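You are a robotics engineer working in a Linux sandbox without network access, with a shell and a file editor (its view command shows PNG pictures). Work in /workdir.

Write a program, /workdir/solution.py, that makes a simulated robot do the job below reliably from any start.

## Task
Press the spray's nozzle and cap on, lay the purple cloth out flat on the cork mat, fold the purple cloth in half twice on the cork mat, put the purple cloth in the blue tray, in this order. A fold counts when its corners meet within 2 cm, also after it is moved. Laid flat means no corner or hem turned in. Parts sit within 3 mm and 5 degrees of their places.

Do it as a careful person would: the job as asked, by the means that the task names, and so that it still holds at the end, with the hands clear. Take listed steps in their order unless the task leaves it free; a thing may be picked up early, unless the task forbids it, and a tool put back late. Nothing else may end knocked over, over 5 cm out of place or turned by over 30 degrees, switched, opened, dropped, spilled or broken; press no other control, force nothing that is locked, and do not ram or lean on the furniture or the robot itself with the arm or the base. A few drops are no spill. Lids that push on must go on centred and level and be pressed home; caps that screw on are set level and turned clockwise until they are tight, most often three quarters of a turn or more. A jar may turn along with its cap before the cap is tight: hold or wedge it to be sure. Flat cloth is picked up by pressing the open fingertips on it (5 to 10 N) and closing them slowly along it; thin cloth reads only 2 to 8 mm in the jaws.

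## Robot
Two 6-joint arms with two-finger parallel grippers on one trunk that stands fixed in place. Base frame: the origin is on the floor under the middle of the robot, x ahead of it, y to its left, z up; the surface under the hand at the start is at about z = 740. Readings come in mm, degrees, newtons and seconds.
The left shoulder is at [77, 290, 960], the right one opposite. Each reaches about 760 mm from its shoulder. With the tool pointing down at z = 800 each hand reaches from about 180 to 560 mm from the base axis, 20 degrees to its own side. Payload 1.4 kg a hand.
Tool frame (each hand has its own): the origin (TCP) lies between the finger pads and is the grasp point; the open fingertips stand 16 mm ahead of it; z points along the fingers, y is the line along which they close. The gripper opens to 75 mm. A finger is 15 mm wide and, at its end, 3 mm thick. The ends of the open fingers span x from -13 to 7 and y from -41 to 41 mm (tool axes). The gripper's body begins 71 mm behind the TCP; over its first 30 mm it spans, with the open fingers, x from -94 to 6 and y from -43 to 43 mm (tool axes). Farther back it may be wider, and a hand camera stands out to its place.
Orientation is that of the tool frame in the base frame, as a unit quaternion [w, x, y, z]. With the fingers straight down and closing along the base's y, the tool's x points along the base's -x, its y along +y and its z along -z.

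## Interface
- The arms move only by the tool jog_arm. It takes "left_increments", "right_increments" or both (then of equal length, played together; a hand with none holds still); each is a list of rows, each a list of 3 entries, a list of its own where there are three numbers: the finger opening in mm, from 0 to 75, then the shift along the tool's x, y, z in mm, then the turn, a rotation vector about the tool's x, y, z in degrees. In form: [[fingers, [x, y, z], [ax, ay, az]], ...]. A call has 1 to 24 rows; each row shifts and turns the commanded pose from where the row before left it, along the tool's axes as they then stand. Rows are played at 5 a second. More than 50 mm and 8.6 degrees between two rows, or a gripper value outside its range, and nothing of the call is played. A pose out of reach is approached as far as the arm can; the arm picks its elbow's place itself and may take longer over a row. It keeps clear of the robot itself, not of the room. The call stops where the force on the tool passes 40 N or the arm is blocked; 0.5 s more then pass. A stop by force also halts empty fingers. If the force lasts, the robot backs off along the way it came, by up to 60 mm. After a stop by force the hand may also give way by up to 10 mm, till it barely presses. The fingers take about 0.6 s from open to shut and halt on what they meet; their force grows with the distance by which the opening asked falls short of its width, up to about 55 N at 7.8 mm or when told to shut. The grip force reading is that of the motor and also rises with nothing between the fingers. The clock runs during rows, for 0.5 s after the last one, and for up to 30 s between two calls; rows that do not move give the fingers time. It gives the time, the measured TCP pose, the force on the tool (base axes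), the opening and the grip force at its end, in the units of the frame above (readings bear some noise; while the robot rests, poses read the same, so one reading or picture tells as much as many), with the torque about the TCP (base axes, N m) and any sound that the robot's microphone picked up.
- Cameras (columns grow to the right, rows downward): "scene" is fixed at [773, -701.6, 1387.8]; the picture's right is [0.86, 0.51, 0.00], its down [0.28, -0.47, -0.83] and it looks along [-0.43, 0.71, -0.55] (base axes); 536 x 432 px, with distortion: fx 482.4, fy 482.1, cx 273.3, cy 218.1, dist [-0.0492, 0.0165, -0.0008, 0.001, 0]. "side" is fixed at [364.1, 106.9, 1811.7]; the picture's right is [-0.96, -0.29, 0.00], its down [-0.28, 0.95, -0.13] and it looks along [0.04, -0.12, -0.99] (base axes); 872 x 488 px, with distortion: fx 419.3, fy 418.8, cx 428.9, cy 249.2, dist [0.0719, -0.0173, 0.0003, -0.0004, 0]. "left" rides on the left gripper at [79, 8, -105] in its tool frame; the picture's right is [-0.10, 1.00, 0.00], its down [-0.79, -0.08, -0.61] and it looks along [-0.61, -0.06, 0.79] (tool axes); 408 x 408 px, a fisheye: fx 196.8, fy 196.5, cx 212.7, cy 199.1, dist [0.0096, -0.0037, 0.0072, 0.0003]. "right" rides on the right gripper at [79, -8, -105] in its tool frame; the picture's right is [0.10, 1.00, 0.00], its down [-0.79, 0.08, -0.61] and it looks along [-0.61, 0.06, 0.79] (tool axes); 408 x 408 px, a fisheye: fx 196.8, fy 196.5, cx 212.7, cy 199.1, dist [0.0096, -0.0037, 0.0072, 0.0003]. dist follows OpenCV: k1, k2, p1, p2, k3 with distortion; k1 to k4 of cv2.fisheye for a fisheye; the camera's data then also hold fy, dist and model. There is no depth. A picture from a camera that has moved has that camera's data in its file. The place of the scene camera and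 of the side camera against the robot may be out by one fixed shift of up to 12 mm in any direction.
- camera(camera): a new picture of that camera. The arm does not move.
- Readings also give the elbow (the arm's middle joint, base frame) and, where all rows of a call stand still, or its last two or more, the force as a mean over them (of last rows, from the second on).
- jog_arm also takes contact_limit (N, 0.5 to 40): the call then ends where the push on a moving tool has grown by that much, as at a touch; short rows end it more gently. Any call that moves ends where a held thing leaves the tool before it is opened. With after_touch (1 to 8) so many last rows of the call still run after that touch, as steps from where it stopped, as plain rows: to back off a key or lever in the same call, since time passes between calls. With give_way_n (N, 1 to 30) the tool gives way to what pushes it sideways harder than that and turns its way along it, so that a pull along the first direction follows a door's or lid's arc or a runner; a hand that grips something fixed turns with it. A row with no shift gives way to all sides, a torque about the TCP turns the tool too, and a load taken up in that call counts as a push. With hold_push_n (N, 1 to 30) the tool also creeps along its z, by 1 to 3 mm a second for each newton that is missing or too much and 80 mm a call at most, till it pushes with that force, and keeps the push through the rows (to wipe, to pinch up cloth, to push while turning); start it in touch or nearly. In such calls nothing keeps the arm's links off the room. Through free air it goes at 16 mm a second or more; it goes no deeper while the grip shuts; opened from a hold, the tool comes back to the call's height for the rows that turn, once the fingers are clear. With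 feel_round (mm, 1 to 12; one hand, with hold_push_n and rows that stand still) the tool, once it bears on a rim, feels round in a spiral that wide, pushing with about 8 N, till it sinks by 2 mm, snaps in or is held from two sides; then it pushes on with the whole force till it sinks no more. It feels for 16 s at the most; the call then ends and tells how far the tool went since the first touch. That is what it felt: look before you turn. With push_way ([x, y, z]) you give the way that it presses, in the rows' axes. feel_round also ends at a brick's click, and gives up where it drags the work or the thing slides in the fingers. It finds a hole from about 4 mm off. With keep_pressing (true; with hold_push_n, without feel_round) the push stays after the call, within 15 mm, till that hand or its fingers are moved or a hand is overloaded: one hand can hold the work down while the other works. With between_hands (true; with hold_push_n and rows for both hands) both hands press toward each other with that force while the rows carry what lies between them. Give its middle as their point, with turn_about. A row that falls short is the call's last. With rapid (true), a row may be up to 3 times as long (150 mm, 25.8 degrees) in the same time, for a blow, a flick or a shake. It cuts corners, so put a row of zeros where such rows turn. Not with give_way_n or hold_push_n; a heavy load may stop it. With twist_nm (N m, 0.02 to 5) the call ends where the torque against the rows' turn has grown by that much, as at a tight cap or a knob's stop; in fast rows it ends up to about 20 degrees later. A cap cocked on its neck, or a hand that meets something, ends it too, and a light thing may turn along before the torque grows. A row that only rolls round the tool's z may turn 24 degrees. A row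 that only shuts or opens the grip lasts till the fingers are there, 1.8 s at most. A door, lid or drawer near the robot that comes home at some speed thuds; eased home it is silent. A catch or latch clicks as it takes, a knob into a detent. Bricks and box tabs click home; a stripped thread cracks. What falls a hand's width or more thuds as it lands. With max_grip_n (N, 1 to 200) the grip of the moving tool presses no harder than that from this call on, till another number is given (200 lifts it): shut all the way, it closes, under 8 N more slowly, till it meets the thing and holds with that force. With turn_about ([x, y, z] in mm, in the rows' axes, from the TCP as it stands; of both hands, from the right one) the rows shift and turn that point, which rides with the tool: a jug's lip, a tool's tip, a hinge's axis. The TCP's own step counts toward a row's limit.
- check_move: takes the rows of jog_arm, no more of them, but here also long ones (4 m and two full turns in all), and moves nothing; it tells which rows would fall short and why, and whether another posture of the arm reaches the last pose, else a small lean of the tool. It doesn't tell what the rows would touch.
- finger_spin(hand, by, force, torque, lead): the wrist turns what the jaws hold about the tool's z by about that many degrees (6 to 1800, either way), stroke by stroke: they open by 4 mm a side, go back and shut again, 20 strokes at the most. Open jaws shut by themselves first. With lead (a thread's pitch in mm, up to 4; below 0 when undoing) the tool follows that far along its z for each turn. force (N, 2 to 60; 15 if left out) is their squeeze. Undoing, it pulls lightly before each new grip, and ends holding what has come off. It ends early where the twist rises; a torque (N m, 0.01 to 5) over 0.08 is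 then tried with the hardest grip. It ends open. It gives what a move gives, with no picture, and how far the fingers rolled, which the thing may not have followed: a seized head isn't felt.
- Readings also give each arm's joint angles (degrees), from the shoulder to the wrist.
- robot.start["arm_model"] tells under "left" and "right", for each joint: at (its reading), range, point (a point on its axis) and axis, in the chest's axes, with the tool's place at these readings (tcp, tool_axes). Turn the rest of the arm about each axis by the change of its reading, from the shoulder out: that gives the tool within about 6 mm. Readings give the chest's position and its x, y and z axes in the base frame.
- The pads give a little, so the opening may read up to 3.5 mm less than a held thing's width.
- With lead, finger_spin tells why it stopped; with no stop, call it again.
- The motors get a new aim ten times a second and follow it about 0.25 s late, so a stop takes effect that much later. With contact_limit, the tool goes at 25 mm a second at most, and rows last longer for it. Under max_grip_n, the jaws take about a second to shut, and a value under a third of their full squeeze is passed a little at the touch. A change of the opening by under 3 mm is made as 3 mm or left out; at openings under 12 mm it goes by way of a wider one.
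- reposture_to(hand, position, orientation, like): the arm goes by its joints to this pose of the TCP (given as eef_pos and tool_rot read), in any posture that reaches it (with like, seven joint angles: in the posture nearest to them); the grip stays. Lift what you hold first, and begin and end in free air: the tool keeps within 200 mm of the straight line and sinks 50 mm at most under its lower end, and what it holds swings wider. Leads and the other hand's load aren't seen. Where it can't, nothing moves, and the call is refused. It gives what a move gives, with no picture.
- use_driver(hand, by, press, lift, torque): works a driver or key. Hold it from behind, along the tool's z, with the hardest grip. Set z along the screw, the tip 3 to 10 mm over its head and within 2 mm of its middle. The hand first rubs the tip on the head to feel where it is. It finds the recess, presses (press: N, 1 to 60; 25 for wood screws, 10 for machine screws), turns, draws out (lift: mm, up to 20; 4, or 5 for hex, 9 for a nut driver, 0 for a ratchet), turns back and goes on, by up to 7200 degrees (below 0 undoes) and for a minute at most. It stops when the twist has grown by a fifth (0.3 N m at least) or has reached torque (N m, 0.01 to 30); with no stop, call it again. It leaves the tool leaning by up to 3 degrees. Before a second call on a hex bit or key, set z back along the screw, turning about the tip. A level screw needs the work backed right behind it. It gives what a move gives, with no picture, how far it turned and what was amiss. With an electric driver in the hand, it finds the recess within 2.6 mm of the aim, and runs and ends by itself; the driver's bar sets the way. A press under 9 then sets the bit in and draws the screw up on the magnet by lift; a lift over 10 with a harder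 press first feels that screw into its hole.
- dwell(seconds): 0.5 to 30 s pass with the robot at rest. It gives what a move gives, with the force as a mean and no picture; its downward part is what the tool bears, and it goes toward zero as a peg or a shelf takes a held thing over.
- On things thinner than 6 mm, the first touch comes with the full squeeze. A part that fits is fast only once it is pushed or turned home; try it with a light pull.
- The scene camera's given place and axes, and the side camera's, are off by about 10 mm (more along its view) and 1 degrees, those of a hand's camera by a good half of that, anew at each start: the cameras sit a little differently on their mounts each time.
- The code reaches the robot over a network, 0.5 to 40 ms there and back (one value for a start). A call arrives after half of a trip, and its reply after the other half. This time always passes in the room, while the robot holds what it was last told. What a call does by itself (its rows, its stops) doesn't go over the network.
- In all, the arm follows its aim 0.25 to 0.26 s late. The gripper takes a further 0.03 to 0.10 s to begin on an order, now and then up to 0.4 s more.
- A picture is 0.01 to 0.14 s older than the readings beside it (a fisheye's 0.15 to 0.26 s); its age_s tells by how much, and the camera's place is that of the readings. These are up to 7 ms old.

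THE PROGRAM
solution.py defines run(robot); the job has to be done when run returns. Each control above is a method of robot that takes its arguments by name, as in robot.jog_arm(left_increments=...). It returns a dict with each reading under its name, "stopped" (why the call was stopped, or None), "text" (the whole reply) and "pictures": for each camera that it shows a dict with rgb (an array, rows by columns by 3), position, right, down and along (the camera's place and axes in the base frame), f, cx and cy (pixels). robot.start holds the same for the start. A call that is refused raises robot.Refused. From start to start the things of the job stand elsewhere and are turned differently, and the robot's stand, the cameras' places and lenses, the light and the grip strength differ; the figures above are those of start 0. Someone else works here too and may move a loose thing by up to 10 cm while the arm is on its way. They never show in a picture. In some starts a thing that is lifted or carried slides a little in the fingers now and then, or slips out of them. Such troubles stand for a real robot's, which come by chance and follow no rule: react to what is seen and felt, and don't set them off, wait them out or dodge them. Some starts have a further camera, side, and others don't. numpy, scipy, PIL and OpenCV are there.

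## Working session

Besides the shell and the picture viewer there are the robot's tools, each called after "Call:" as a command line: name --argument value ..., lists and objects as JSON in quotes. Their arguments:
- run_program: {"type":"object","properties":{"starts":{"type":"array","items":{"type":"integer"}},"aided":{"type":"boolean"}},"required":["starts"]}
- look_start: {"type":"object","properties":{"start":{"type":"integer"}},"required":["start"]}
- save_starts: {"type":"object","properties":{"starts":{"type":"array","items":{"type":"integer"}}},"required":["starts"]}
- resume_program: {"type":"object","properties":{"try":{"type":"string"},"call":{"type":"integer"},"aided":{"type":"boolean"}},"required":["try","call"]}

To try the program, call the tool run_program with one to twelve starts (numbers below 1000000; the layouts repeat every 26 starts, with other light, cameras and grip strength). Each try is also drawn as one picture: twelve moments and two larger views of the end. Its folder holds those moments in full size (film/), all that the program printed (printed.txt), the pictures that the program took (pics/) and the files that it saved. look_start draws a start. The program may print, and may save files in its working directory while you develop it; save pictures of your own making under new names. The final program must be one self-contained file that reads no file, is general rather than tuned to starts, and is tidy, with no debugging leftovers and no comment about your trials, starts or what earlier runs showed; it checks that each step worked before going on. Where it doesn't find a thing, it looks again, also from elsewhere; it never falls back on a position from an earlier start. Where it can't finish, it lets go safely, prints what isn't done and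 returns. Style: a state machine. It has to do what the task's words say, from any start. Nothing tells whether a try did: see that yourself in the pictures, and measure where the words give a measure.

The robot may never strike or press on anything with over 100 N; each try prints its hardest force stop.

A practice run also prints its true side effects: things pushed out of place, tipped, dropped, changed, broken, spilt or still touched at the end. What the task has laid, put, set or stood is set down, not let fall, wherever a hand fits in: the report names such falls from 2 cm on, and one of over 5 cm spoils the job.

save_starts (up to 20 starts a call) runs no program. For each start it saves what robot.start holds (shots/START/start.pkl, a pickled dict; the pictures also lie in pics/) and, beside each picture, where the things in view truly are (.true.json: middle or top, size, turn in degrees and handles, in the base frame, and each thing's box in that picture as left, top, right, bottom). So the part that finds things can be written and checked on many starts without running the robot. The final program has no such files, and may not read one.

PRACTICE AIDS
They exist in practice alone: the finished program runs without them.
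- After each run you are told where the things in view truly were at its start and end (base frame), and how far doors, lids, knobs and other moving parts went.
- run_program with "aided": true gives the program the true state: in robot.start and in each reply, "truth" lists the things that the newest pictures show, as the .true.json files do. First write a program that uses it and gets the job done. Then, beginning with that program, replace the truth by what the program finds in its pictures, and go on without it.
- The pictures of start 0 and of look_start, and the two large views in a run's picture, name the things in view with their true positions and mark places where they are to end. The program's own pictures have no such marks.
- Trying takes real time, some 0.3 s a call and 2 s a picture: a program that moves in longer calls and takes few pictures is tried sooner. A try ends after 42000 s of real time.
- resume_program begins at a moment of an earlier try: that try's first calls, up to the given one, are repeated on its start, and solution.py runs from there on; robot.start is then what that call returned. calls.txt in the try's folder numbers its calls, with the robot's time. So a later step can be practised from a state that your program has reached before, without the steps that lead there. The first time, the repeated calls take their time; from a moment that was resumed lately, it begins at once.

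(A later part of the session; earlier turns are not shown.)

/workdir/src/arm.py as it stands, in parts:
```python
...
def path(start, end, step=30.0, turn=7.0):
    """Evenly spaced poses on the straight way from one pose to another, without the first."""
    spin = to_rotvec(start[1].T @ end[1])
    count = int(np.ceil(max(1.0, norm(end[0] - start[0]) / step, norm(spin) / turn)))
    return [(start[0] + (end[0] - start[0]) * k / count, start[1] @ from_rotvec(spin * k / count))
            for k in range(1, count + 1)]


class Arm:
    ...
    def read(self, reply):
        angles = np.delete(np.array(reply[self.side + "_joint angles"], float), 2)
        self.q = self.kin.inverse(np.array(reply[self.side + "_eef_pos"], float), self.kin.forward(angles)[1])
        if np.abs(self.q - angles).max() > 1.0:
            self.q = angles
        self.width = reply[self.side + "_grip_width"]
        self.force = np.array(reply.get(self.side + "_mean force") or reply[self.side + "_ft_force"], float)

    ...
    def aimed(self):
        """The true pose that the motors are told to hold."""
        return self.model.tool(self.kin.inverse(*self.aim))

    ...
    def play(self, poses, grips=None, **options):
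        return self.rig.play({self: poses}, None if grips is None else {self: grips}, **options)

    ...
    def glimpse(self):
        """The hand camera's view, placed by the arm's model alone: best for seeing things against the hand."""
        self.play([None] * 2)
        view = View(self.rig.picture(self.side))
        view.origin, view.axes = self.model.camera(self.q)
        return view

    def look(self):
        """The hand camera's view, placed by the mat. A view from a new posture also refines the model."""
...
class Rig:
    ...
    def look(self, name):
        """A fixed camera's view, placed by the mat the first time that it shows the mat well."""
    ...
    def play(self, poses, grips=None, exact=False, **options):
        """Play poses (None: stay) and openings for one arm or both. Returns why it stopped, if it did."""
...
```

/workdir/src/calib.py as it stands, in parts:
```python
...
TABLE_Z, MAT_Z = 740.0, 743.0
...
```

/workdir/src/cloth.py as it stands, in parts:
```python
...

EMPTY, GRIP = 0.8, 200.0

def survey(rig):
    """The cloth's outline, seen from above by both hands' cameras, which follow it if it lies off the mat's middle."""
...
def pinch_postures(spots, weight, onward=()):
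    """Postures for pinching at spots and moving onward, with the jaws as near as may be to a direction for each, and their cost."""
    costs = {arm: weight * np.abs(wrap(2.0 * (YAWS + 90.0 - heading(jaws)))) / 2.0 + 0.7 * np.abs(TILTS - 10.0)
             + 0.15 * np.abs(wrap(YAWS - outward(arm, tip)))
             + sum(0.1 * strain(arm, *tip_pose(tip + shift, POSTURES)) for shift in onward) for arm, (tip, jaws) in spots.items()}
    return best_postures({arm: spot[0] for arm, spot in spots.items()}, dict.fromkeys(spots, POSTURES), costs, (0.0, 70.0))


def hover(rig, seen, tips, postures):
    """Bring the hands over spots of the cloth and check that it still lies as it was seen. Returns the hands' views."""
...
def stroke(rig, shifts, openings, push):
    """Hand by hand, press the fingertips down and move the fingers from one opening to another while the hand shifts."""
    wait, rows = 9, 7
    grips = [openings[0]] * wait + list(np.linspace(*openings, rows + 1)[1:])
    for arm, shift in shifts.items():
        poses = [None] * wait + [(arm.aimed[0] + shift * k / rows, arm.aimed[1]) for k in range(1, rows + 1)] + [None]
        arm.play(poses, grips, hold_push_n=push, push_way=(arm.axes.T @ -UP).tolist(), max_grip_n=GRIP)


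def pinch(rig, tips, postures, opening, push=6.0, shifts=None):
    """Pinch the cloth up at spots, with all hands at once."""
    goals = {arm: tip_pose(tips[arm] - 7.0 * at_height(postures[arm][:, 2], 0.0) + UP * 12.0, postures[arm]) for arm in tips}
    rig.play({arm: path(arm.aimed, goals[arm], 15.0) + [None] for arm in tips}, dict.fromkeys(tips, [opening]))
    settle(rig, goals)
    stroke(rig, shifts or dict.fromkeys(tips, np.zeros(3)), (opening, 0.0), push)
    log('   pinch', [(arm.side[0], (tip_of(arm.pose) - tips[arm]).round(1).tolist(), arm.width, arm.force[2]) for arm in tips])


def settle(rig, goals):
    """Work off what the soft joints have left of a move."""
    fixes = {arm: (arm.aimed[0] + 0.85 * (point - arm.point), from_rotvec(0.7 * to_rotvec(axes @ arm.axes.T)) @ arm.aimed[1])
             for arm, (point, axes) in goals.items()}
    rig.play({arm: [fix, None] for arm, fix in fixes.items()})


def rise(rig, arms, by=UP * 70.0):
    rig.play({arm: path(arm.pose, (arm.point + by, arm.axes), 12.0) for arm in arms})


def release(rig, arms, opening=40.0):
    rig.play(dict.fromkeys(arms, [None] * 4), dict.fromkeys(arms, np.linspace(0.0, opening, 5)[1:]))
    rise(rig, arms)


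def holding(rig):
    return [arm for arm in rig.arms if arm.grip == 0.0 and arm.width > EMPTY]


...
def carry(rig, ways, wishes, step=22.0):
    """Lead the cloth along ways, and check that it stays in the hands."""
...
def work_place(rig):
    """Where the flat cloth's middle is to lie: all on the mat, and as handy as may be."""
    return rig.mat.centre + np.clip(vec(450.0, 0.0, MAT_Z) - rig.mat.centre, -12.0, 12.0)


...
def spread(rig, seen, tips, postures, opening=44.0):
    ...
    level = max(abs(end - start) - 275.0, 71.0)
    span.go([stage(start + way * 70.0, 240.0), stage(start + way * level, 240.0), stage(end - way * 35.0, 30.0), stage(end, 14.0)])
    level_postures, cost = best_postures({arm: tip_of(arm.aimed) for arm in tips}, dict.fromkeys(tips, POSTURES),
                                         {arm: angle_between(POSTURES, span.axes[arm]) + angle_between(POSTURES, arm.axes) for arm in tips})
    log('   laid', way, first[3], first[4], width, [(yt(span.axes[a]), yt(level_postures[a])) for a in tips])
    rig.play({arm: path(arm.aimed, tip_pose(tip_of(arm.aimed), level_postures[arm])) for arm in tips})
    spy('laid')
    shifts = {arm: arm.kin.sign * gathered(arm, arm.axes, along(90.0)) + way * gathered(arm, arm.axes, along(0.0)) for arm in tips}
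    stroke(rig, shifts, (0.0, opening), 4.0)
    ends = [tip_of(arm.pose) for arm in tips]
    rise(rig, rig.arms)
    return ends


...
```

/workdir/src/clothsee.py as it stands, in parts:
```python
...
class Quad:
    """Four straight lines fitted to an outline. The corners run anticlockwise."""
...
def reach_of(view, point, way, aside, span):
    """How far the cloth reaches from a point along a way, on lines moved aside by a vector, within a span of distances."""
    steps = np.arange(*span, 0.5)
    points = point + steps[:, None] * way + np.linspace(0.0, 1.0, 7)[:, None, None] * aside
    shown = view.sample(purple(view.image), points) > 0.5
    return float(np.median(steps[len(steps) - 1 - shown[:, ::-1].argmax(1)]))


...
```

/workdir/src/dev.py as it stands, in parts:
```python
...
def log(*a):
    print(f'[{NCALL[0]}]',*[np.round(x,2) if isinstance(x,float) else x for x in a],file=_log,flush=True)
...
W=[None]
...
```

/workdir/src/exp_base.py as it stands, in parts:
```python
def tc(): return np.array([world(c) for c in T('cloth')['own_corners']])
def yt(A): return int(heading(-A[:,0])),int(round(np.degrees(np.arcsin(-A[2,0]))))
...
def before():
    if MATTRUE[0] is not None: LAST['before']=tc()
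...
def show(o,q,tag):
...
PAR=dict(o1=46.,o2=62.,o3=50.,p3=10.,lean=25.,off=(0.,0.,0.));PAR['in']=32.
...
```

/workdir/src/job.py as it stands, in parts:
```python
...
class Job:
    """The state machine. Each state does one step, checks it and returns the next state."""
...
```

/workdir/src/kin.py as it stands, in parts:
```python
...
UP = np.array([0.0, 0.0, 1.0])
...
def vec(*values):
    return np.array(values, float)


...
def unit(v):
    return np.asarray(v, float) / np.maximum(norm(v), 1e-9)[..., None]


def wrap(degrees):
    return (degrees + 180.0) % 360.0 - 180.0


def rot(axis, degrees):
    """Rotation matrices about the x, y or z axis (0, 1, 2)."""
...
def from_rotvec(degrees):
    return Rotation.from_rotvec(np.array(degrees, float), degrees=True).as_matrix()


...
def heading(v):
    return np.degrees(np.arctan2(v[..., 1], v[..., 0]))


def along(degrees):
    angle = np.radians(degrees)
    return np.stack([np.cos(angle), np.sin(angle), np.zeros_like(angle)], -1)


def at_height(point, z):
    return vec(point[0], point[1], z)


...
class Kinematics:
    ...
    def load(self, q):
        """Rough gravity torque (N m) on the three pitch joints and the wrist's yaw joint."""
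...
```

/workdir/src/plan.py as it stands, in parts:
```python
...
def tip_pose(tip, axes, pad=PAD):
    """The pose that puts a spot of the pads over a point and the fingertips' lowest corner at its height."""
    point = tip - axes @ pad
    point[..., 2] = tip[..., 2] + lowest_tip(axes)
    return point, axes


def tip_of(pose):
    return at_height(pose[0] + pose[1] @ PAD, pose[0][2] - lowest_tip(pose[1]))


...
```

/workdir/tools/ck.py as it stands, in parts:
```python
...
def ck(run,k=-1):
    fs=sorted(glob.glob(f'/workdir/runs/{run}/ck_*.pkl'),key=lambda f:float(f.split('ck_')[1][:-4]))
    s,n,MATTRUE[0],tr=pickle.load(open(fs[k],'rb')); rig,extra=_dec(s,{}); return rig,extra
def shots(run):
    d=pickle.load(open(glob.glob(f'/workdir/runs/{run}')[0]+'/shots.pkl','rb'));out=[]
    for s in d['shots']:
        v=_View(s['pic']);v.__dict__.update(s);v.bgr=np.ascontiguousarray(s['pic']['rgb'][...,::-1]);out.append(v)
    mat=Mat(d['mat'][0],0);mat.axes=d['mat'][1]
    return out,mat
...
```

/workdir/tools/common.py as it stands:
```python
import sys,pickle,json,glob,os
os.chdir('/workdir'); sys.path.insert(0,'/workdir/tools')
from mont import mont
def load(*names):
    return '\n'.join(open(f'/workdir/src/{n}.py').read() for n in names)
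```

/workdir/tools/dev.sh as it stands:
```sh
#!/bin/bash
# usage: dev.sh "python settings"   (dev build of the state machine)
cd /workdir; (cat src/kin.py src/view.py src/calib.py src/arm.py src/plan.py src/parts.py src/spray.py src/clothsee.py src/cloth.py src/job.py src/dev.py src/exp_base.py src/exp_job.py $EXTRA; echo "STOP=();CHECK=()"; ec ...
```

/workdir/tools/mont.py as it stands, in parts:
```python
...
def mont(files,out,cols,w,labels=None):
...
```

View /workdir/view/a.png

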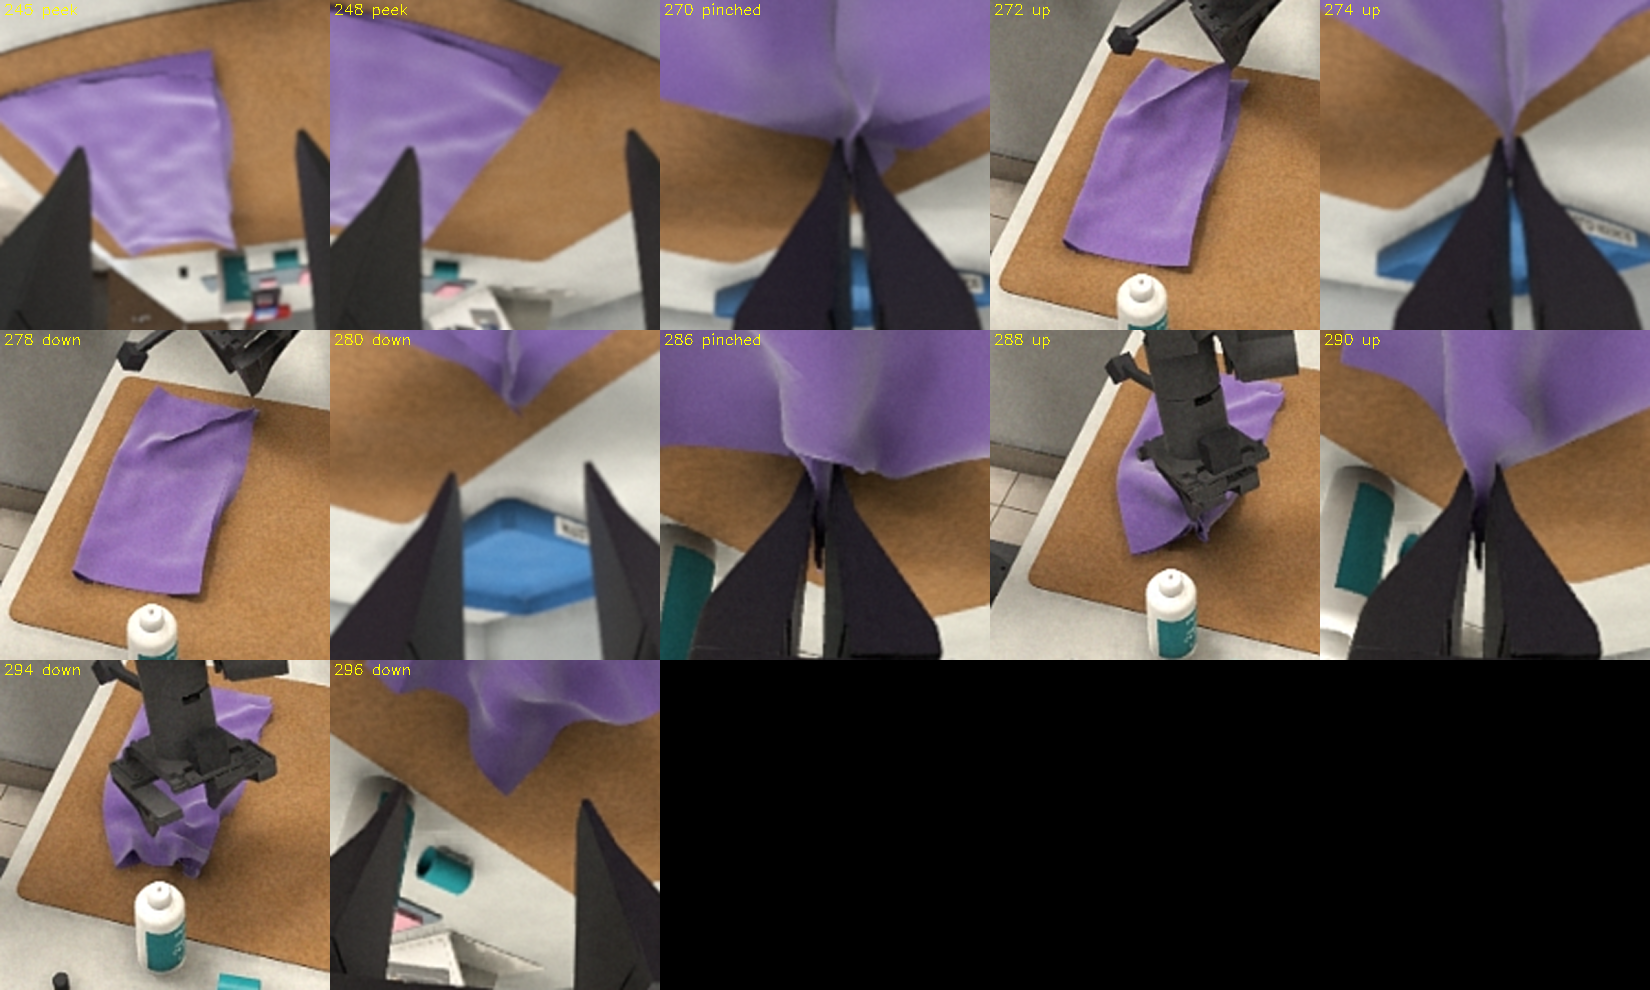

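```bash
cd /workdir && ls runs | tr '\n' ' ' && cat tools/tops.py tools/seq.py tools/show.sh tools/brief.sh && grep -hE "nudge|start|cpinch| up | down " runs/029*/dev.txt | cut -c1-200 | head -20
```

```text
003_start0 004_start0 004_start1 004_start3 005_start1 005_start18 005_start2 005_start45 006_start0 006_start1 007_start0 008_start0 009_start0 010_start0 011_start0 011_start1 011_start2 011_start3 012_start0 013_start0 013_start1 013_start2 013_start3 013_start4 013_start5 014_start1 015_start1 016_start0 016_start1 016_start13 016_start2 017_start0 017_start2 017_start31 018_start0 018_start19 018_start2 019_start0 019_start12 019_start17 019_start19 019_start2 019_start7 020_start0 021_start0 022_start0 022_start19 023_start12 023_start17 023_start2 023_start23 023_start6 023_start7 024_start11 024_start17 024_start2 024_start22 024_start23 024_start7 025_start10 025_start14 025_start2 025_start22 025_start7 025_start8 026_start0 026_start1 026_start2 026_start22 026_start3 026_start4 027_start4 028_start4 029_start4 # usage: tops.py RUN cols width [glob] : one row of top views for each start of the run
from common import *
import numpy as np
cols=int(sys.argv[2]); fs=[];lab=[]
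for run in sorted(glob.glob('runs/'+sys.argv[1]+'*'),key=lambda r:int(r.split('start')[1])):
    f=sorted(glob.glob(run+'/'+(sys.argv[4] if len(sys.argv)>4 else 'top_*.png')))
    if os.environ.get('SEL'): f=eval('f'+os.environ['SEL'])
    l=[run.split('start')[1]+' '+x[-8:-4] for x in f]
    while len(f)%cols and not os.environ.get('PACK'): f.append(np.zeros((10,10,3),np.uint8));l.append('')
    fs+=f;lab+=l
mont(fs,'view/t.png',cols,int(sys.argv[3]),lab)
# usage: seq.py RUN cols width [tags regex] : tagged scene pictures (cropped about the cloth) and top views, in call order
exec(open('/workdir/tools/ck.py').read())
import re
S,mat=shots(sys.argv[1]); out=[]
for v in S:
    if v.tag and re.search(sys.argv[4] if len(sys.argv)>4 else '.',v.tag):
        if v.fisheye: out.append((v.n,cv2.resize(v.bgr[110:270,125:285],None,fx=3,fy=3,interpolation=cv2.INTER_CUBIC),v.tag)); continue
        m=purple(v.image)>.5; b=blobs(m,100)
        if not b: continue
        ys,xs=np.nonzero(b[0]); u,w=int(xs.mean()),int(ys.mean()); h=85
        im=cv2.copyMakeBorder(v.bgr,h,h,h,h,0)[w:w+2*h,u:u+2*h]; out.append((v.n,cv2.resize(im,None,fx=3,fy=3,interpolation=cv2.INTER_CUBIC),v.tag))
for f in glob.glob(glob.glob('runs/'+sys.argv[1])[0]+'/top_*.png'): out.append((int(f[-8:-4]),cv2.imread(f)[:,20:460],''))
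out.sort(key=lambda o:o[0]); out=eval('out'+os.environ.get('SEL',''))
mont([o[1] for o in out],'view/a.png',int(sys.argv[2]),int(sys.argv[3]),[f'{o[0]} {o[2]}' for o in out])
#!/bin/bash
# usage: show.sh RUN [maxlines]
for d in /workdir/runs/$1*; do cut -c1-${W:-170} $d/dev.txt | sed 's/np.float64//g; s/  */ /g; s/, /,/g' | grep -Ev "${V:-hover|STATE|QUAD|CHECKP}" | head -${2:-40}; done
#!/bin/bash
# usage: brief.sh RUN regex [maxlines]
for d in /workdir/runs/$1*; do echo "== $(basename $d)"; grep -E "$2" $d/dev.txt | sed -e 's/  */ /g; s/np.float64//g' | cut -c1-${W:-150} | head -${3:-40}; done
[242]     start [[532, 91, 10], [535, 105, 1], [498, -183, 1], [522, -194, 19]]
[252]    nudge [ 0. 14.  0.] [-2.4 10.6 -0.3] [ 2.  -3.4  3.3]
[254]     nudged [[532, 94, 6], [535, 108, 1], [498, -183, 1], [522, -194, 19]]
[257]    nudge [-15.   0.   0.] [-9.7  3.2 -0.2] [3.  0.6 2.2]
[259]     nudged [[530, 94, 6], [535, 107, 2], [498, -183, 1], [522, -194, 19]]
[262]    nudge [15.  0.  0.] [14.6 -0.9 -0. ] [-2.5  1.8  1.2]
[264]     nudged [[532, 94, 6], [535, 108, 1], [498, -183, 1], [522, -194, 19]]
[268]    cpinch (44, 25) w 3.6 F 0.6 [ 3.  -1.1  2.5]
[272]     up [[533, 95, 67], [538, 109, 3], [498, -171, 1], [530, -182, 15]]
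[278]     down [[531, 101, 22], [539, 110, 3], [498, -171, 1], [531, -179, 16]]
[284]    cpinch (-45, 20) w 4.8 F 12.9 [4.  1.2 1.4]
[288]     up [[551, 73, 15], [545, 97, 1], [508, -166, 45], [515, -170, 76]]
[294]     down [[551, 72, 15], [546, 95, 1], [507, -181, 7], [528, -181, 28]]
```

```bash
cd /workdir && grep -hE "pinch|crease|halves|MISS|spy|QUAD|hover" runs/027*/dev.txt | cut -c1-220 | head -40; tools/py tools/seq.py runs/027_start4 5 300 'fold|lifted|over|laid' | tail -2
```

```text
[212]    hover left (-90, 20) 0.0
[214]    hover right (-90, 20) 0.0
[214]       halves left 148.0 146.5
[214]       halves right 150.0 144.5
[218]    pinch [('l', [-1.0, 0.8, -0.2], 2.1, np.float64(7.9)), ('r', [1.9, -0.2, 0.4], 4.8, np.float64(6.33))]
[220]       halves left 133.0 120.5
[222]       halves right 125.5 135.0
[222]    crease [12.5, -9.5]
[225]    spy fold [[588, 87, 750], [565, 97, 744], [535, -190, 744], [582, -201, 763]]
[228]    spy fold [[532, 91, 753], [535, 105, 744], [498, -183, 744], [519, -195, 763]]
[235]    QUAD fold1 area 0.48 sides [136.  296.4 148.5 295.8] gaps [1.  4.3 4.5 3.4] wob 3.2
[235]    MISS1 lean None [[-3.0, -14.0, 9.0], [24.0, -11.0, 18.0]]
[240]    hover left (1, 25) 0.0
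[240]       halves left 148.5 148.0
[243]    pinch [('l', [2.8, -0.4, 0.4], 3.2, np.float64(9.77))]
[245]       halves left 127.5 138.5
[245]    crease [-11.0]
[248]    spy fold [[530, -80, 783], [552, -101, 754], [537, -128, 749], [538, -162, 760]]
[251]    spy fold [[539, -39, 745], [526, -85, 744], [529, -90, 745], [508, -83, 753]]
[258]    QUAD fold2 area 0.24 sides [152.1 156.8 144.3 134.7] gaps [1.1 8.5 9.7 3.6] wob 7.5
[258]    MISS2 fold2 lean None max 55 first [[13.0, 47.0, 0.0], [-22.0, 6.0, 6.0]] second [[-31.0, -45.0, 8.0], [4.0, -4.0, 2.0]]
[268]    hover left (-7, 15) 0.01
[271]    pinch [('l', [-0.7, -4.9, 1.0], 4.8, np.float64(10.42))]
[273]    spy lifted [[533, 50, 819], [546, 12, 794], [552, 11, 810], [530, -15, 821]]
[276]    spy over [[815, 329, 852], [850, 341, 835], [844, 341, 851], [880, 325, 879]]
[279]    spy laid [[743, 362, 746], [788, 352, 752], [774, 363, 745], [773, 337, 757]]
[290]    QUAD tray area 0.17 sides [123.1 146.4 102.3 125. ] gaps [ 0.3  8.6 11.   1.6] wob 17.9
[290]    MISS2 tray lean None max 46 first [[-44.0, 12.0, -6.0], [-1.0, -26.0, 12.0]] second [[29.0, -26.0, 11.0], [-14.0, 12.0, -7.0]]Traceback (most recent call last):
  File "/workdir/tools/seq.py", line 4, in <module>
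    S,mat=shots(sys.argv[1]); out=[]
          ~~~~~^^^^^^^^^^^^^
  File "<string>", line 9, in shots
IndexError: list index out of range
```

```bash
cd /workdir && tools/py tools/seq.py 027_start4 5 320 'fold|lifted|over|laid' | tail -2; cat tools/ck.py; python3 - <<'E'
import json,glob
f=sorted(glob.glob('/workdir/shots/4/*.true.json')+glob.glob('/workdir/shots/4/pics/*.true.json'))[0]
d=json.load(open(f))
for t in (d if isinstance(d,list) else d.get('things',d)):
    if 'cloth' in str(t.get('name')): print(t)
E
```

```text
from common import *
import os
_cwd=os.getcwd(); os.chdir('/tmp'); exec(open('/workdir/solution.py').read()); os.chdir(_cwd)
def log(*a): print(*[np.round(x,2) if isinstance(x,float) else x for x in a])
def ck(run,k=-1):
    fs=sorted(glob.glob(f'/workdir/runs/{run}/ck_*.pkl'),key=lambda f:float(f.split('ck_')[1][:-4]))
    s,n,MATTRUE[0],tr=pickle.load(open(fs[k],'rb')); rig,extra=_dec(s,{}); return rig,extra
def shots(run):
    d=pickle.load(open(glob.glob(f'/workdir/runs/{run}')[0]+'/shots.pkl','rb'));out=[]
    for s in d['shots']:
        v=_View(s['pic']);v.__dict__.update(s);v.bgr=np.ascontiguousarray(s['pic']['rgb'][...,::-1]);out.append(v)
    mat=Mat(d['mat'][0],0);mat.axes=d['mat'][1]
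    return out,mat
def tru(v,mat,name,key='centre'):
    t=[t for n,t in v.truth.items() if name in n][0]
    return mat.centre+(np.array(t[key],float)-v.truth['cork mat']['top'])@mat.axes.T
def over(v,part,col,im,k=3):
    for p in v.project(part.contour(v)[0]): cv2.circle(im,tuple(np.int32((p+.5)*k)),1,col,-1)
def crop(v,parts,half=70,k=3):
    im=cv2.resize(v.bgr,None,fx=k,fy=k,interpolation=cv2.INTER_CUBIC)
    for p,c in zip(parts,[(0,0,255),(0,255,0),(255,0,0)]): over(v,p,c,im,k)
    u,w=np.int32(v.project(parts[0].centre)*k); im=cv2.copyMakeBorder(im,*[half*k]*4,0)
    return im[w:w+2*half*k,u:u+2*half*k].copy()
{'name': 'purple cloth', 'centre': [493.0, 298.0, 759.0], 'corners': [[412.0, 385.0, 758.0], [419.0, 212.0, 748.0], [565.0, 262.0, 762.0], [562.0, 332.0, 746.0]], 'top_z': 798.0, 'own_corners': [[562.0, 332.0, 746.0], [539.0, 253.0, 741.0], [437.0, 276.0, 741.0], [420.0, 395.0, 741.0]], 'lies_open': 0.26, 'box': [260, 149, 341, 208]}
```

View /workdir/view/a.png

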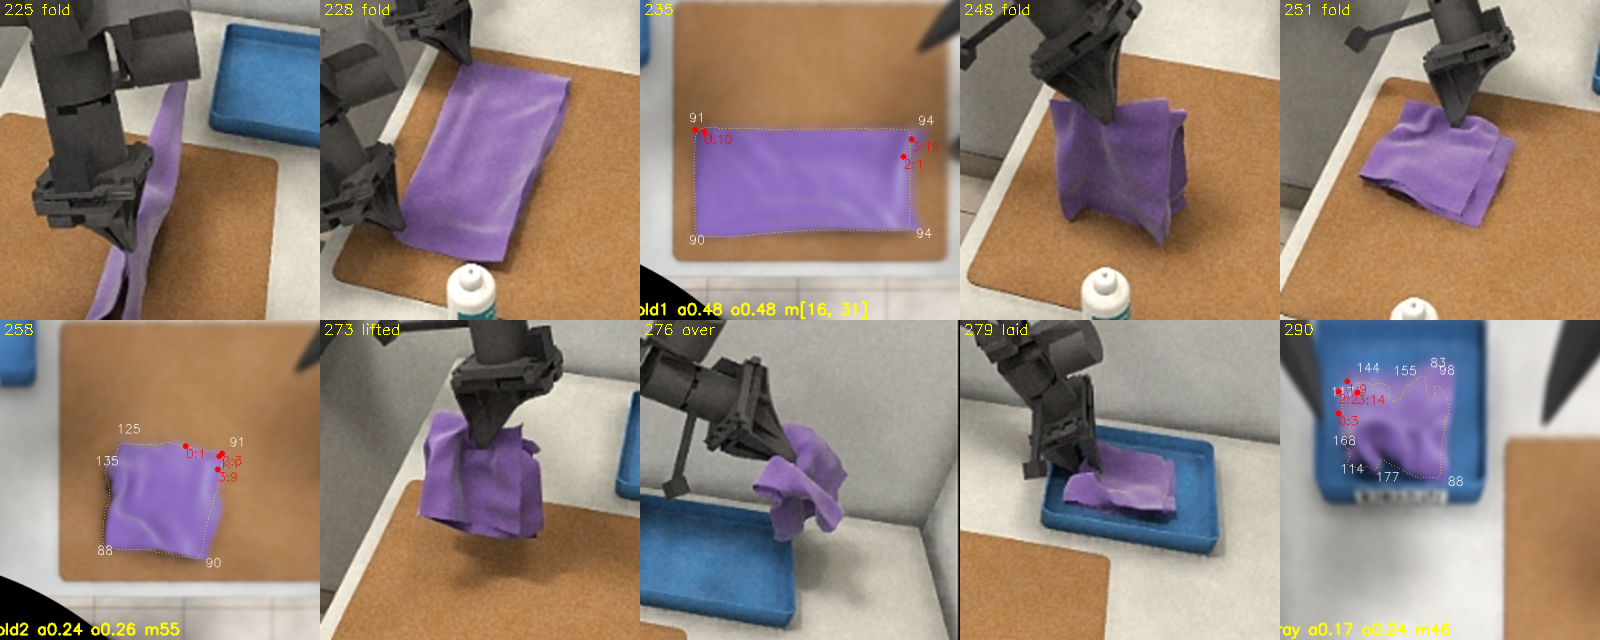

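```bash
cd /workdir && W=130 tools/brief.sh 026 'TRUE|choose|FAILED' 16 | sed 's/ TRUE look//; s/sides//; s/top//' | head -90
```

```text
== 026_start0
[57] 0.24  801.0  [ 78. 149. 115. 120.] z [ 0. -2. -2. -2.]
[73] 0.3  799.0  [201. 159. 174. 178.] z [ 1. 3. 4. 21.]
[73] choose 56 [(3, 38), (1, 25)]
[109] 0.46  774.0  [262. 271. 273. 266.] z [ 3. 8. 1. 29.]
[109] choose 27 [(3, 41), (0, 17)]
[138] 0.42  772.0  [229. 243. 278. 275.] z [15. 18. 7. 13.]
[138] choose 49 [(0, 24), (1, 38)]
[169] 0.46  768.0  [256. 251. 271. 264.] z [20. 3. 7. 9.]
[169] choose 33 [(3, 33), (2, 29)]
[198] 0.43  769.0  [249. 245. 271. 274.] z [21. 6. 5. 15.]
[198] choose 50 [(1, 29), (2, 24)]
== 026_start1
[54] 0.3  801.0  [ 74. 112. 124. 166.] z [ 9. -2. -2. -2.]
[71] 0.3  784.0  [ 74. 223. 214. 118.] z [ 1. 3. 1. 27.]
[71] choose 24 [(0, 28), (2, 28)]
[106] 0.41  781.0  [273. 274. 176. 239.] z [ 0. 1. 21. 1.]
[106] choose 43 [(0, 36), (1, 26)]
[134] 0.78  770.0  [285. 271. 283. 201.] z [3. 1. 1. 1.]
[134] choose 23 [(3, 30), (2, 28)]
[163] 0.94  761.0  [292. 270. 290. 292.] z [5. 1. 1. 1.]
[163] choose 5 [(0, 29), (1, 27)]
[193] 0.96  757.0  [267. 288. 292. 288.] z [1. 5. 1. 1.]
[193] choose 10 [(3, 28), (2, 29)]
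== 026_start2
[57] 0.32  798.0  [ 80. 135. 126. 178.] z [-1. -2. -2. -2.]
[73] 0.24  796.0  [147. 106. 151. 115.] z [ 1. 7. 12. 4.]
[73] choose 88 [(3, 10), (1, 7)]
[112] 0.44  793.0  [199. 112. 269. 174.] z [ 1. 24. 3. 4.]
[112] choose 47 [(3, 28), (2, 28)]
[141] 0.92  766.0  [255. 258. 292. 230.] z [1. 1. 8. 5.]
[141] choose 23 [(0, 14), (3, 28)]
[152] FAILED the fingers did not get the cloth
[159] 0.89  765.0  [244. 274. 279. 221.] z [1. 1. 5. 4.]
[159] choose 33 [(3, 26), (0, 15)]
[189] 0.8  769.0  [212. 240. 271. 216.] z [1. 1. 6. 1.]
== 026_start22
[54] 0.28  801.0  [ 82. 117. 134. 174.] z [-2. -2. -1. -2.]
[71] 0.33  783.0  [ 73. 187. 138. 179.] z [21. 5. 8. 10.]
[71] choose 67 [(1, 38), (2, 20)]
[105] 0.32  787.0  [ 99. 161. 109. 210.] z [22. 7. 17. 3.]
[105] choose 70 [(3, 53), (2, 44)]
[135] 0.48  789.0  [125. 152. 93. 174.] z [ 3. 5. 10. 1.]
[135] choose 43 [(0, 29), (3, 39)]
[164] 0.69  772.0  [246. 191. 220. 188.] z [16. 1. 10. 1.]
[164] choose 23 [(3, 9), (2, 30)]
[194] 0.74  769.0  [289. 203. 251. 189.] z [7. 1. 9. 1.]
[194] choose 23 [(0, 21), (1, 28)]
== 026_start3
[57] 0.24  798.0  [ 87. 129. 108. 122.] z [ 0. -1. -2. 50.]
[74] 0.37  787.0  [181. 134. 93. 185.] z [ 1. 5. 1. 11.]
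[74] choose 42 [(0, 28), (2, 94)]
[108] 0.44  778.0  [237. 207. 120. 269.] z [14. 5. 1. 3.]
[108] choose 49 [(0, 30), (1, 30)]
[140] 0.7  765.0  [271. 291. 122. 273.] z [19. 8. 1. 2.]
[140] choose 13 [(1, 30), (2, 30)]
[168] 0.87  764.0  [279. 282. 271. 282.] z [2. 2. 5. 1.]
[168] choose 20 [(0, 27), (3, 28)]
[197] 0.96  767.0  [270. 294. 292. 289.] z [5. 1. 1. 1.]
[197] choose 12 [(1, 29), (2, 28)]
== 026_start4
[54] 0.26  798.0  [ 82. 105. 120. 155.] z [ 3. -2. -2. -2.]
[71] 0.33  782.0  [117. 219. 157. 126.] z [ 5. 2. 21. 27.]
[71] choose 47 [(0, 31), (2, 30)]
[106] 0.48  791.0  [258. 235. 107. 245.] z [ 3. 3. 22. 12.]
[106] choose 31 [(0, 24), (1, 28)]
[142] 0.85  764.0  [294. 285. 284. 217.] z [ 4. 5. 12. 3.]
[142] choose 5 [(1, 29), (2, 26)]
[172] 0.9  759.0  [257. 276. 280. 290.] z [7. 6. 1. 3.]
[172] choose 14 [(0, 25), (3, 27)]
[202] 1.0  751.0  [289. 291. 294. 290.] z [3. 6. 1. 2.]
[229] TRUE fold1 0.51  763.0  [ 28. 292. 26. 289.] z [4. 2. 5. 4.]
```

```bash
cd /workdir && cat > /tmp/z.py <<'E'
exec(open('/workdir/tools/ck.py').read())
S,mat=shots('029_start4'); out=[]
for v in S:
    if v.fisheye and v.tag in('peek','down'):
        im=v.bgr[0:240,60:360].astype(np.float32)
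        g=im.mean(-1); hp=g-cv2.GaussianBlur(g,(0,0),8)
        im=np.clip(im+hp[...,None]*2.0,0,255).astype(np.uint8)
        out.append(cv2.resize(im,None,fx=2.6,fy=2.6,interpolation=cv2.INTER_CUBIC))
mont(out,'view/a.png',2,780,['']*len(out))
E
tools/py /tmp/z.py
```

```text
(no output)
```

View /workdir/view/a.png

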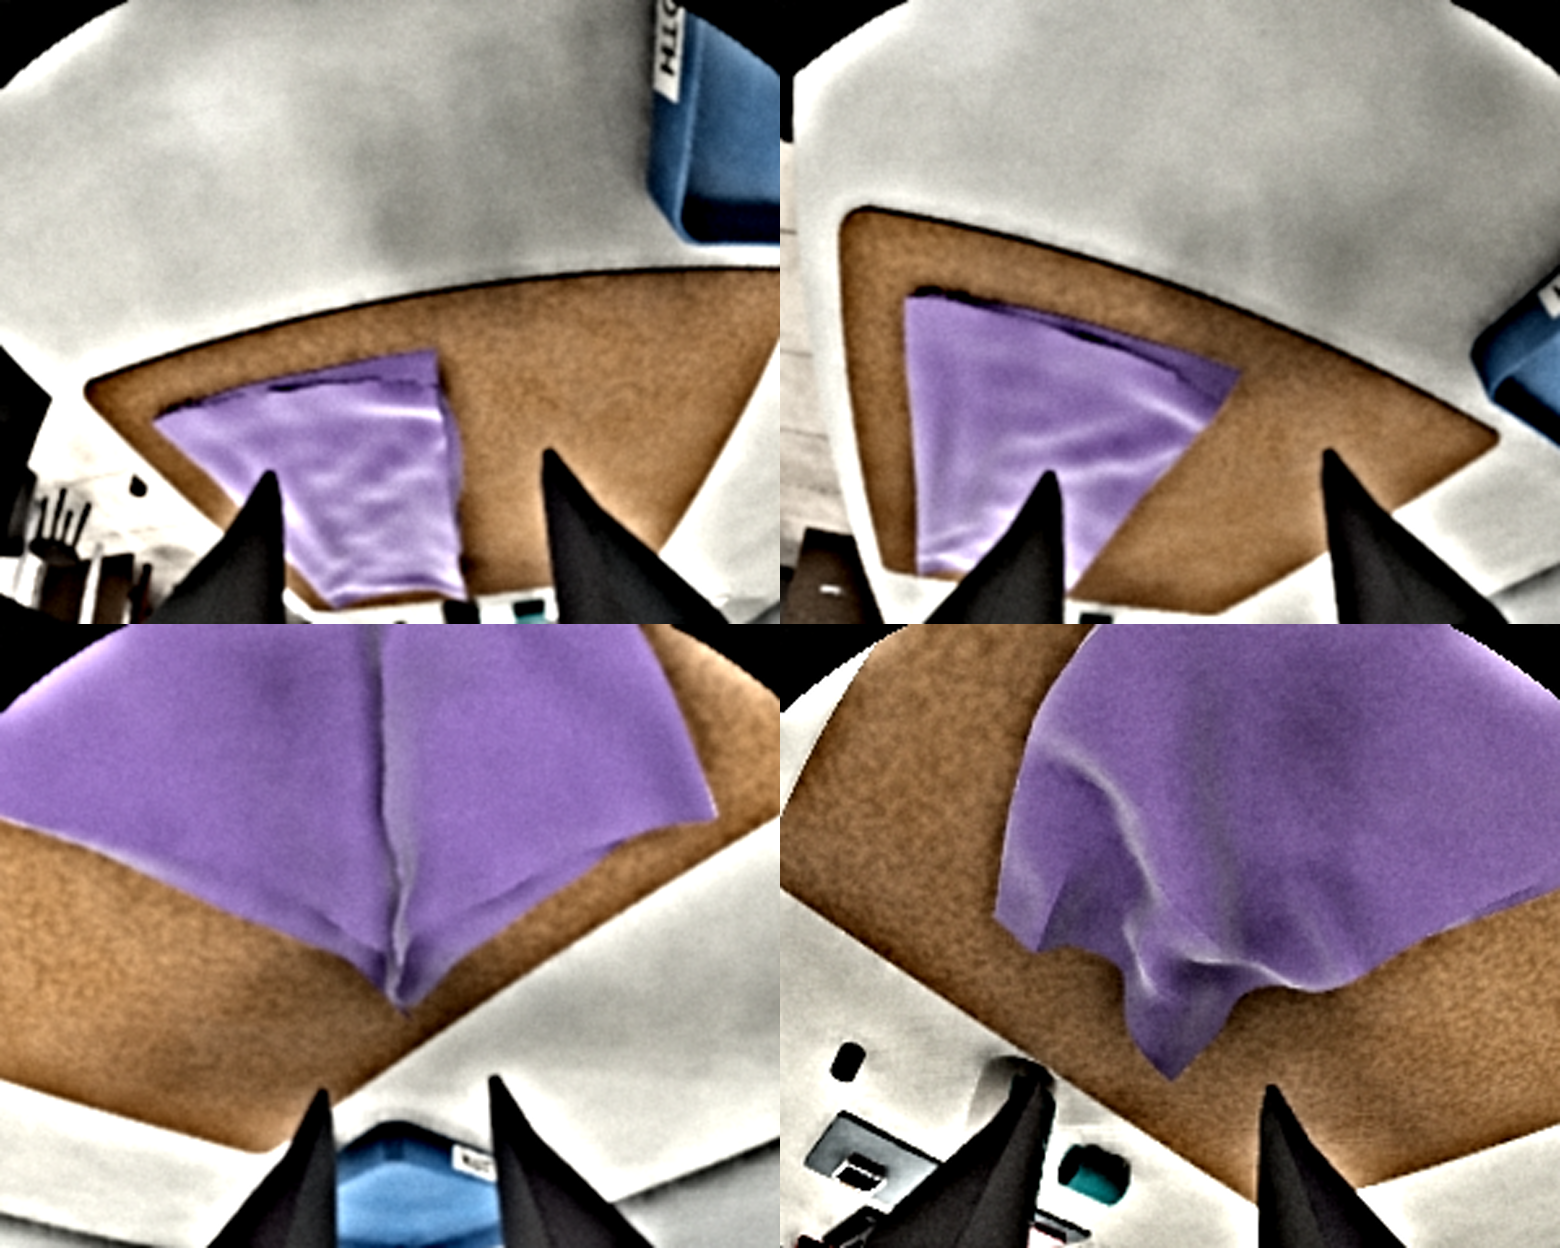

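```bash
cd /workdir
python3 - <<'E'
import re
s=open('src/cloth.py').read()
s=s.replace("EMPTY, GRIP = 0.8, 200.0","SHUT, EMPTY = 1.5, 2.0")
s=s.replace("push_way=(arm.axes.T @ -UP).tolist(), max_grip_n=GRIP)","push_way=(arm.axes.T @ -UP).tolist(), max_grip_n=200.0)")
s=s.replace("(opening, 0.0), push)","(opening, SHUT), push)").replace("np.linspace(0.0, opening, 5)[1:]","np.linspace(SHUT, opening, 5)[1:]")
s=s.replace("arm.grip == 0.0 and","arm.grip == SHUT and").replace("stroke(rig, shifts, (0.0, opening), 4.0)","stroke(rig, shifts, (SHUT, opening), 4.0)")
open('src/cloth.py','w').write(s)
E
cat > src/exp_fold2.py <<'E'
def snap(arm,tag):
    v=arm.glimpse(); v.tag=tag; return v
def _named(f,name):
    def g(self): return f(self)
    g.__name__=name; return g
def cs(tag,origin=None):
    v=W[0].rig.look('scene'); v.tag=tag; C=tc(); o=vec(0,0,743) if origin is None else at_height(origin,743)
    log('   ',tag,str((C-o).round().astype(int).tolist()).replace(' ','')); return C
def halves(view,point,way,aside,z=2.):
    point=at_height(point,MAT_Z+z)
    return np.array([reach_of(view,point,s*way,aside,(60.,200.)) for s in (1.,-1.)])
def truehalves(arm,way,n):
    C=tc(); d=(C-tip_of(arm.pose)); near=np.argsort(np.abs(np.cross(d,way)[:,2]))[:n]
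    return sorted((d[near]@way).round().astype(int).tolist())
def regrip(rig,arm,way,excess,push):
    more=np.clip(excess/PAR['eta'],-30,30); opening=14.+abs(more)
    start=arm.aimed; arm.play([(start[0]+way*more/4+UP*2,start[1]),(start[0]+way*more/2+UP*6,start[1]),None],[opening/2,opening])
    stroke(rig,{arm:-way*more/2},(opening,SHUT),push)
def drag(rig,arms,way,end,lean,run,L=128.):
    tips={a:tip_of(a.aimed) for a in arms}; middle=np.mean(list(tips.values()),axis=0)
    across=unit(arms[0].axes[:,1]*[1,1,0]) if len(arms)==1 else np.cross(UP,unit(tips[arms[0]]-tips[arms[1]]))
    turn=wrap(2*(heading(way)-heading(across)))/2
    stages=[(at_height(middle,MAT_Z+70),0.,0.),(at_height(middle,MAT_Z+L+22),0.,0.),(end-way*run+UP*(L+20),turn,0.)]
    lay=[(end-way*back+UP*h,turn,lean*s) for back,h,s in ((run-25,L+2,0.),(run-115,L-18,.1),(115,L-45,.4),(65,45,.7),(28,20,1.),(0,10,1.))]
    axes={a:a.aimed[1] for a in arms}
    for part,tag in ((stages,'hang'),(lay[:2],'brush'),(lay[2:],'laid')):
        ways={a:[p+rot(2,t)@at_height(tips[a]-middle,0) for p,t,_ in part] for a in arms}
        wishes={a:[from_rotvec(np.cross(UP,way)*m)@rot(2,t)@axes[a] for _,t,m in part] for a in arms}
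        carry(rig,ways,wishes,14.); rig.play({arms[0]:[None]*2})
        cs(tag,np.mean([tip_of(a.pose) for a in arms],0))
    rig.play(dict.fromkeys(arms,[None]*3),dict.fromkeys(arms,[8.,16.,24.]))
    rise(rig,arms,UP*55+way*25)
def square(postures,way): return {a:rot(2,wrap(2*(heading(way)-heading(A[:,1])))/2)@A for a,A in postures.items()}
def x_fold1(job):
    rig,seen=job.rig,job.seen; quad=Quad(seen); before()
    middles=quad.corners+quad.ways/2; ends=middles[[middles[:,1].argmax(),middles[:,1].argmin()]]; line=unit(ends[0]-ends[1]); way=np.cross(line,UP)
    tips={a:e-a.kin.sign*line*PAR['side'] for a,e in zip(rig.arms,ends)}
    P,cost=pinch_postures({a:(t,way) for a,t in tips.items()},3.,[vec(-120,0,0),vec(170,0,140)]); P=square(P,way)
    hover(rig,seen,tips,P)
    goals={a:tip_pose(tips[a]-7*at_height(P[a][:,2],0)+UP*12,P[a]) for a in tips}
    rig.play({a:path(a.aimed,goals[a],15.)+[None] for a in tips},dict.fromkeys(tips,[PAR['o1']])); settle(rig,goals); settle(rig,goals)
    aside={a:-a.kin.sign*line*20 for a in tips}; bias={}
    for a in tips:
        h=halves(snap(a,''),tips[a],way,aside[a]); bias[a]=h[0]-h[1]; log('   pre',a.side,yt(P[a]),h,truehalves(a,way,2),'roll',round(np.degrees(a.axes[2,1]),2))
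    stroke(rig,dict.fromkeys(tips,np.zeros(3)),(PAR['o1'],SHUT),PAR['p1'])
    for a in tips:
        for go in range(PAR['goes']+1):
            h=halves(snap(a,'pinched'),tip_of(a.pose),way,aside[a]); e=h[0]-h[1]-bias[a]-PAR['want']
            log('   post',a.side,h,round(e,1),truehalves(a,way,2),'w',a.width,'roll',round(np.degrees(a.axes[2,1]),2))
            if abs(e)<4 or go==PAR['goes']: break
            regrip(rig,a,way,e,PAR['p1'])
    drag(rig,rig.arms,along(180.),work_place(rig)-vec(125,0,0),PAR['lean'],300.)
    job.seen=survey(rig); show(job.seen,Quad(job.seen),'fold1')
    return job.fold_second
def x_fold2(job):
    rig,seen=job.rig,job.seen; quad=Quad(seen); arm=rig.left
    k=quad.sides.argmax()%2; way=unit(quad.ways[k]-quad.ways[k+2]); way*=np.sign(way[1]); out=np.cross(way,UP)
    tip=quad.centre+out*PAR['x2']; P,cost=pinch_postures({arm:(tip,way)},3.); P=square(P,way)
    hover(rig,seen,{arm:tip},P); cs('pre',tip)
    pinch(rig,{arm:tip},P,PAR['o2'],PAR['p2']); snap(arm,'pinched'); cs('post',tip)
    drag(rig,[arm],along(90.),at_height([max(quad.centre[0],rig.mat.centre[0]-60)+PAR['x2'],rig.mat.centre[1]+150],MAT_Z),PAR['lean'],280.)
    job.seen=survey(rig); show(job.seen,Quad(job.seen),'fold2')
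    return job.stow_cloth
PAR.update(side=15.,o1=42.,p1=9.,goes=2,want=0.,eta=.8,x2=0.,o2=50.,p2=14.)
Job.fold_first=_named(x_fold1,'fold_first'); Job.fold_second=_named(x_fold2,'fold_second')
E
EXTRA="src/exp_fold2.py" tools/dev.sh "CHECK=('fold_second','stow_cloth');STOP=('stow_cloth',);NOSPRAY=1;SPY=1;TMAX=400"; grep -n CHECKP runs/026_start4/dev.txt
```

```text
95:[203] CHECKPOINT fold_first t 299.7 call 203
110:[230] CHECKPOINT fold_second t 336.3 call 230
```

Call:
resume_program --try "026_start4" --call 203 --aided true

```text
start 4: the program ran to its end; ended at 389 s after 70 calls; force stops 0; side effects: none; picture: runs/030_start4/film.png
truly, at the start (base frame, mm): screen spray bottle middle [515.0, -283.0, 797.0], turned 98.0 degrees; black spray nozzle middle [438.0, -335.0, 748.0], turned 107.0 degrees; teal spray cap middle [590.0, -305.0, 753.0], turned -175.0 degrees; purple cloth middle [493.0, 298.0, 759.0], its own corners [[562.0, 332.0, 746.0], [539.0, 253.0, 741.0], [437.0, 276.0, 741.0], [420.0, 395.0, 741.0]], 26% lying open; cork mat top [538.0, -70.0, 743.0], turned -90.0 degrees; blue tray top [733.0, 260.0, 744.0], turned -90.0 degrees
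truly, at the end (base frame, mm): screen spray bottle middle [515.0, -283.0, 797.0], turned 98.0 degrees; black spray nozzle middle [438.0, -335.0, 748.0], turned 107.0 degrees; teal spray cap middle [590.0, -305.0, 753.0], turned -175.0 degrees; purple cloth middle [481.0, 14.0, 752.0], its own corners [[557.0, -12.0, 745.0], [555.0, -46.0, 747.0], [555.0, -50.0, 747.0], [551.0, -51.0, 749.0]], 25% lying open; cork mat top [538.0, -70.0, 743.0], turned -90.0 degrees; blue tray top [733.0, 260.0, 744.0], turned -90.0 degrees; new display middle [491.0, -456.0, 755.0], turned -90.0 degrees; small parts board middle [563.0, -456.0, 746.0], turned -90.0 degrees; blue tray middle [733.0, 260.0, 755.0], turned -90.0 degrees
```

```bash
cd /workdir && V='hover|STATE|TRUE' tools/show.sh 030 40; tools/py tools/seq.py 030_start4 6 265 'hang|brush|laid|pinched'
```

```text
[209] TEXT right hand out of reach,approached as far as the arm can: row 17 (row 17: joint 4 at its end (1 is at the shoulder); short by 11.0 mm and 7.0 degrees)
[219] pre left (-91,20) [149.5 139.5] [-148,141] roll 0.22
[221] pre right (-91,20) [151.5 144.5] [-149,145] roll 0.14
[225] post left [133. 120.5] 2.5 [-130,129] w 2.8 roll 0.15
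[227] post right [121.5 113. ] 1.5 [-117,113] w 2.9 roll 0.34
[231] hang [[15,134,15],[-10,133,7],[5,-153,16],[30,-146,27]]
[234] brush [[70,131,2],[63,141,1],[54,-152,1],[51,-153,2]]
[237] laid [[129,133,8],[132,138,1],[118,-154,9],[106,-157,5]]
[244] QUAD fold1 area 0.49 sides [145.4 294.9 149.8 296.8] gaps [5.8 4.9 5.5 3.6] wob 4.1
[244] MISS1 lean None [[-3.0,-5.0,7.0],[-12.0,-2.0,-3.0]]
[245] CHECKPOINT fold_second t 354.0 call 245
[250] pre [[73,137,8],[76,142,1],[64,-150,7],[52,-152,4]]
[253] pinch [('l',[3.9,-2.3,-0.8],3.6,(14.9))]
[256] post [[85,102,9],[87,115,1],[76,-133,8],[65,-136,5]]
[259] hang [[50,44,38],[70,41,29],[102,17,37],[103,5,38]]
[262] brush [[39,-18,1],[70,-55,5],[77,-70,2],[74,-76,1]]
[265] laid [[81,-89,1],[79,-122,4],[79,-127,5],[75,-128,7]]
[272] QUAD fold2 area 0.24 sides [144.1 147.2 145.8 143.6] gaps [0.4 7.5 2.9 6.3] wob 5.2
[272] MISS2 fold2 lean None max 39 first [[2.0,34.0,-2.0],[-4.0,-1.0,2.0]] second [[-6.0,-39.0,4.0],[-0.0,-4.0,0.0]]
[273] CHECKPOINT stow_cloth t 388.9 call 273
[273] END {'finding the mat': 1,'laying the cloth flat': 6}
```

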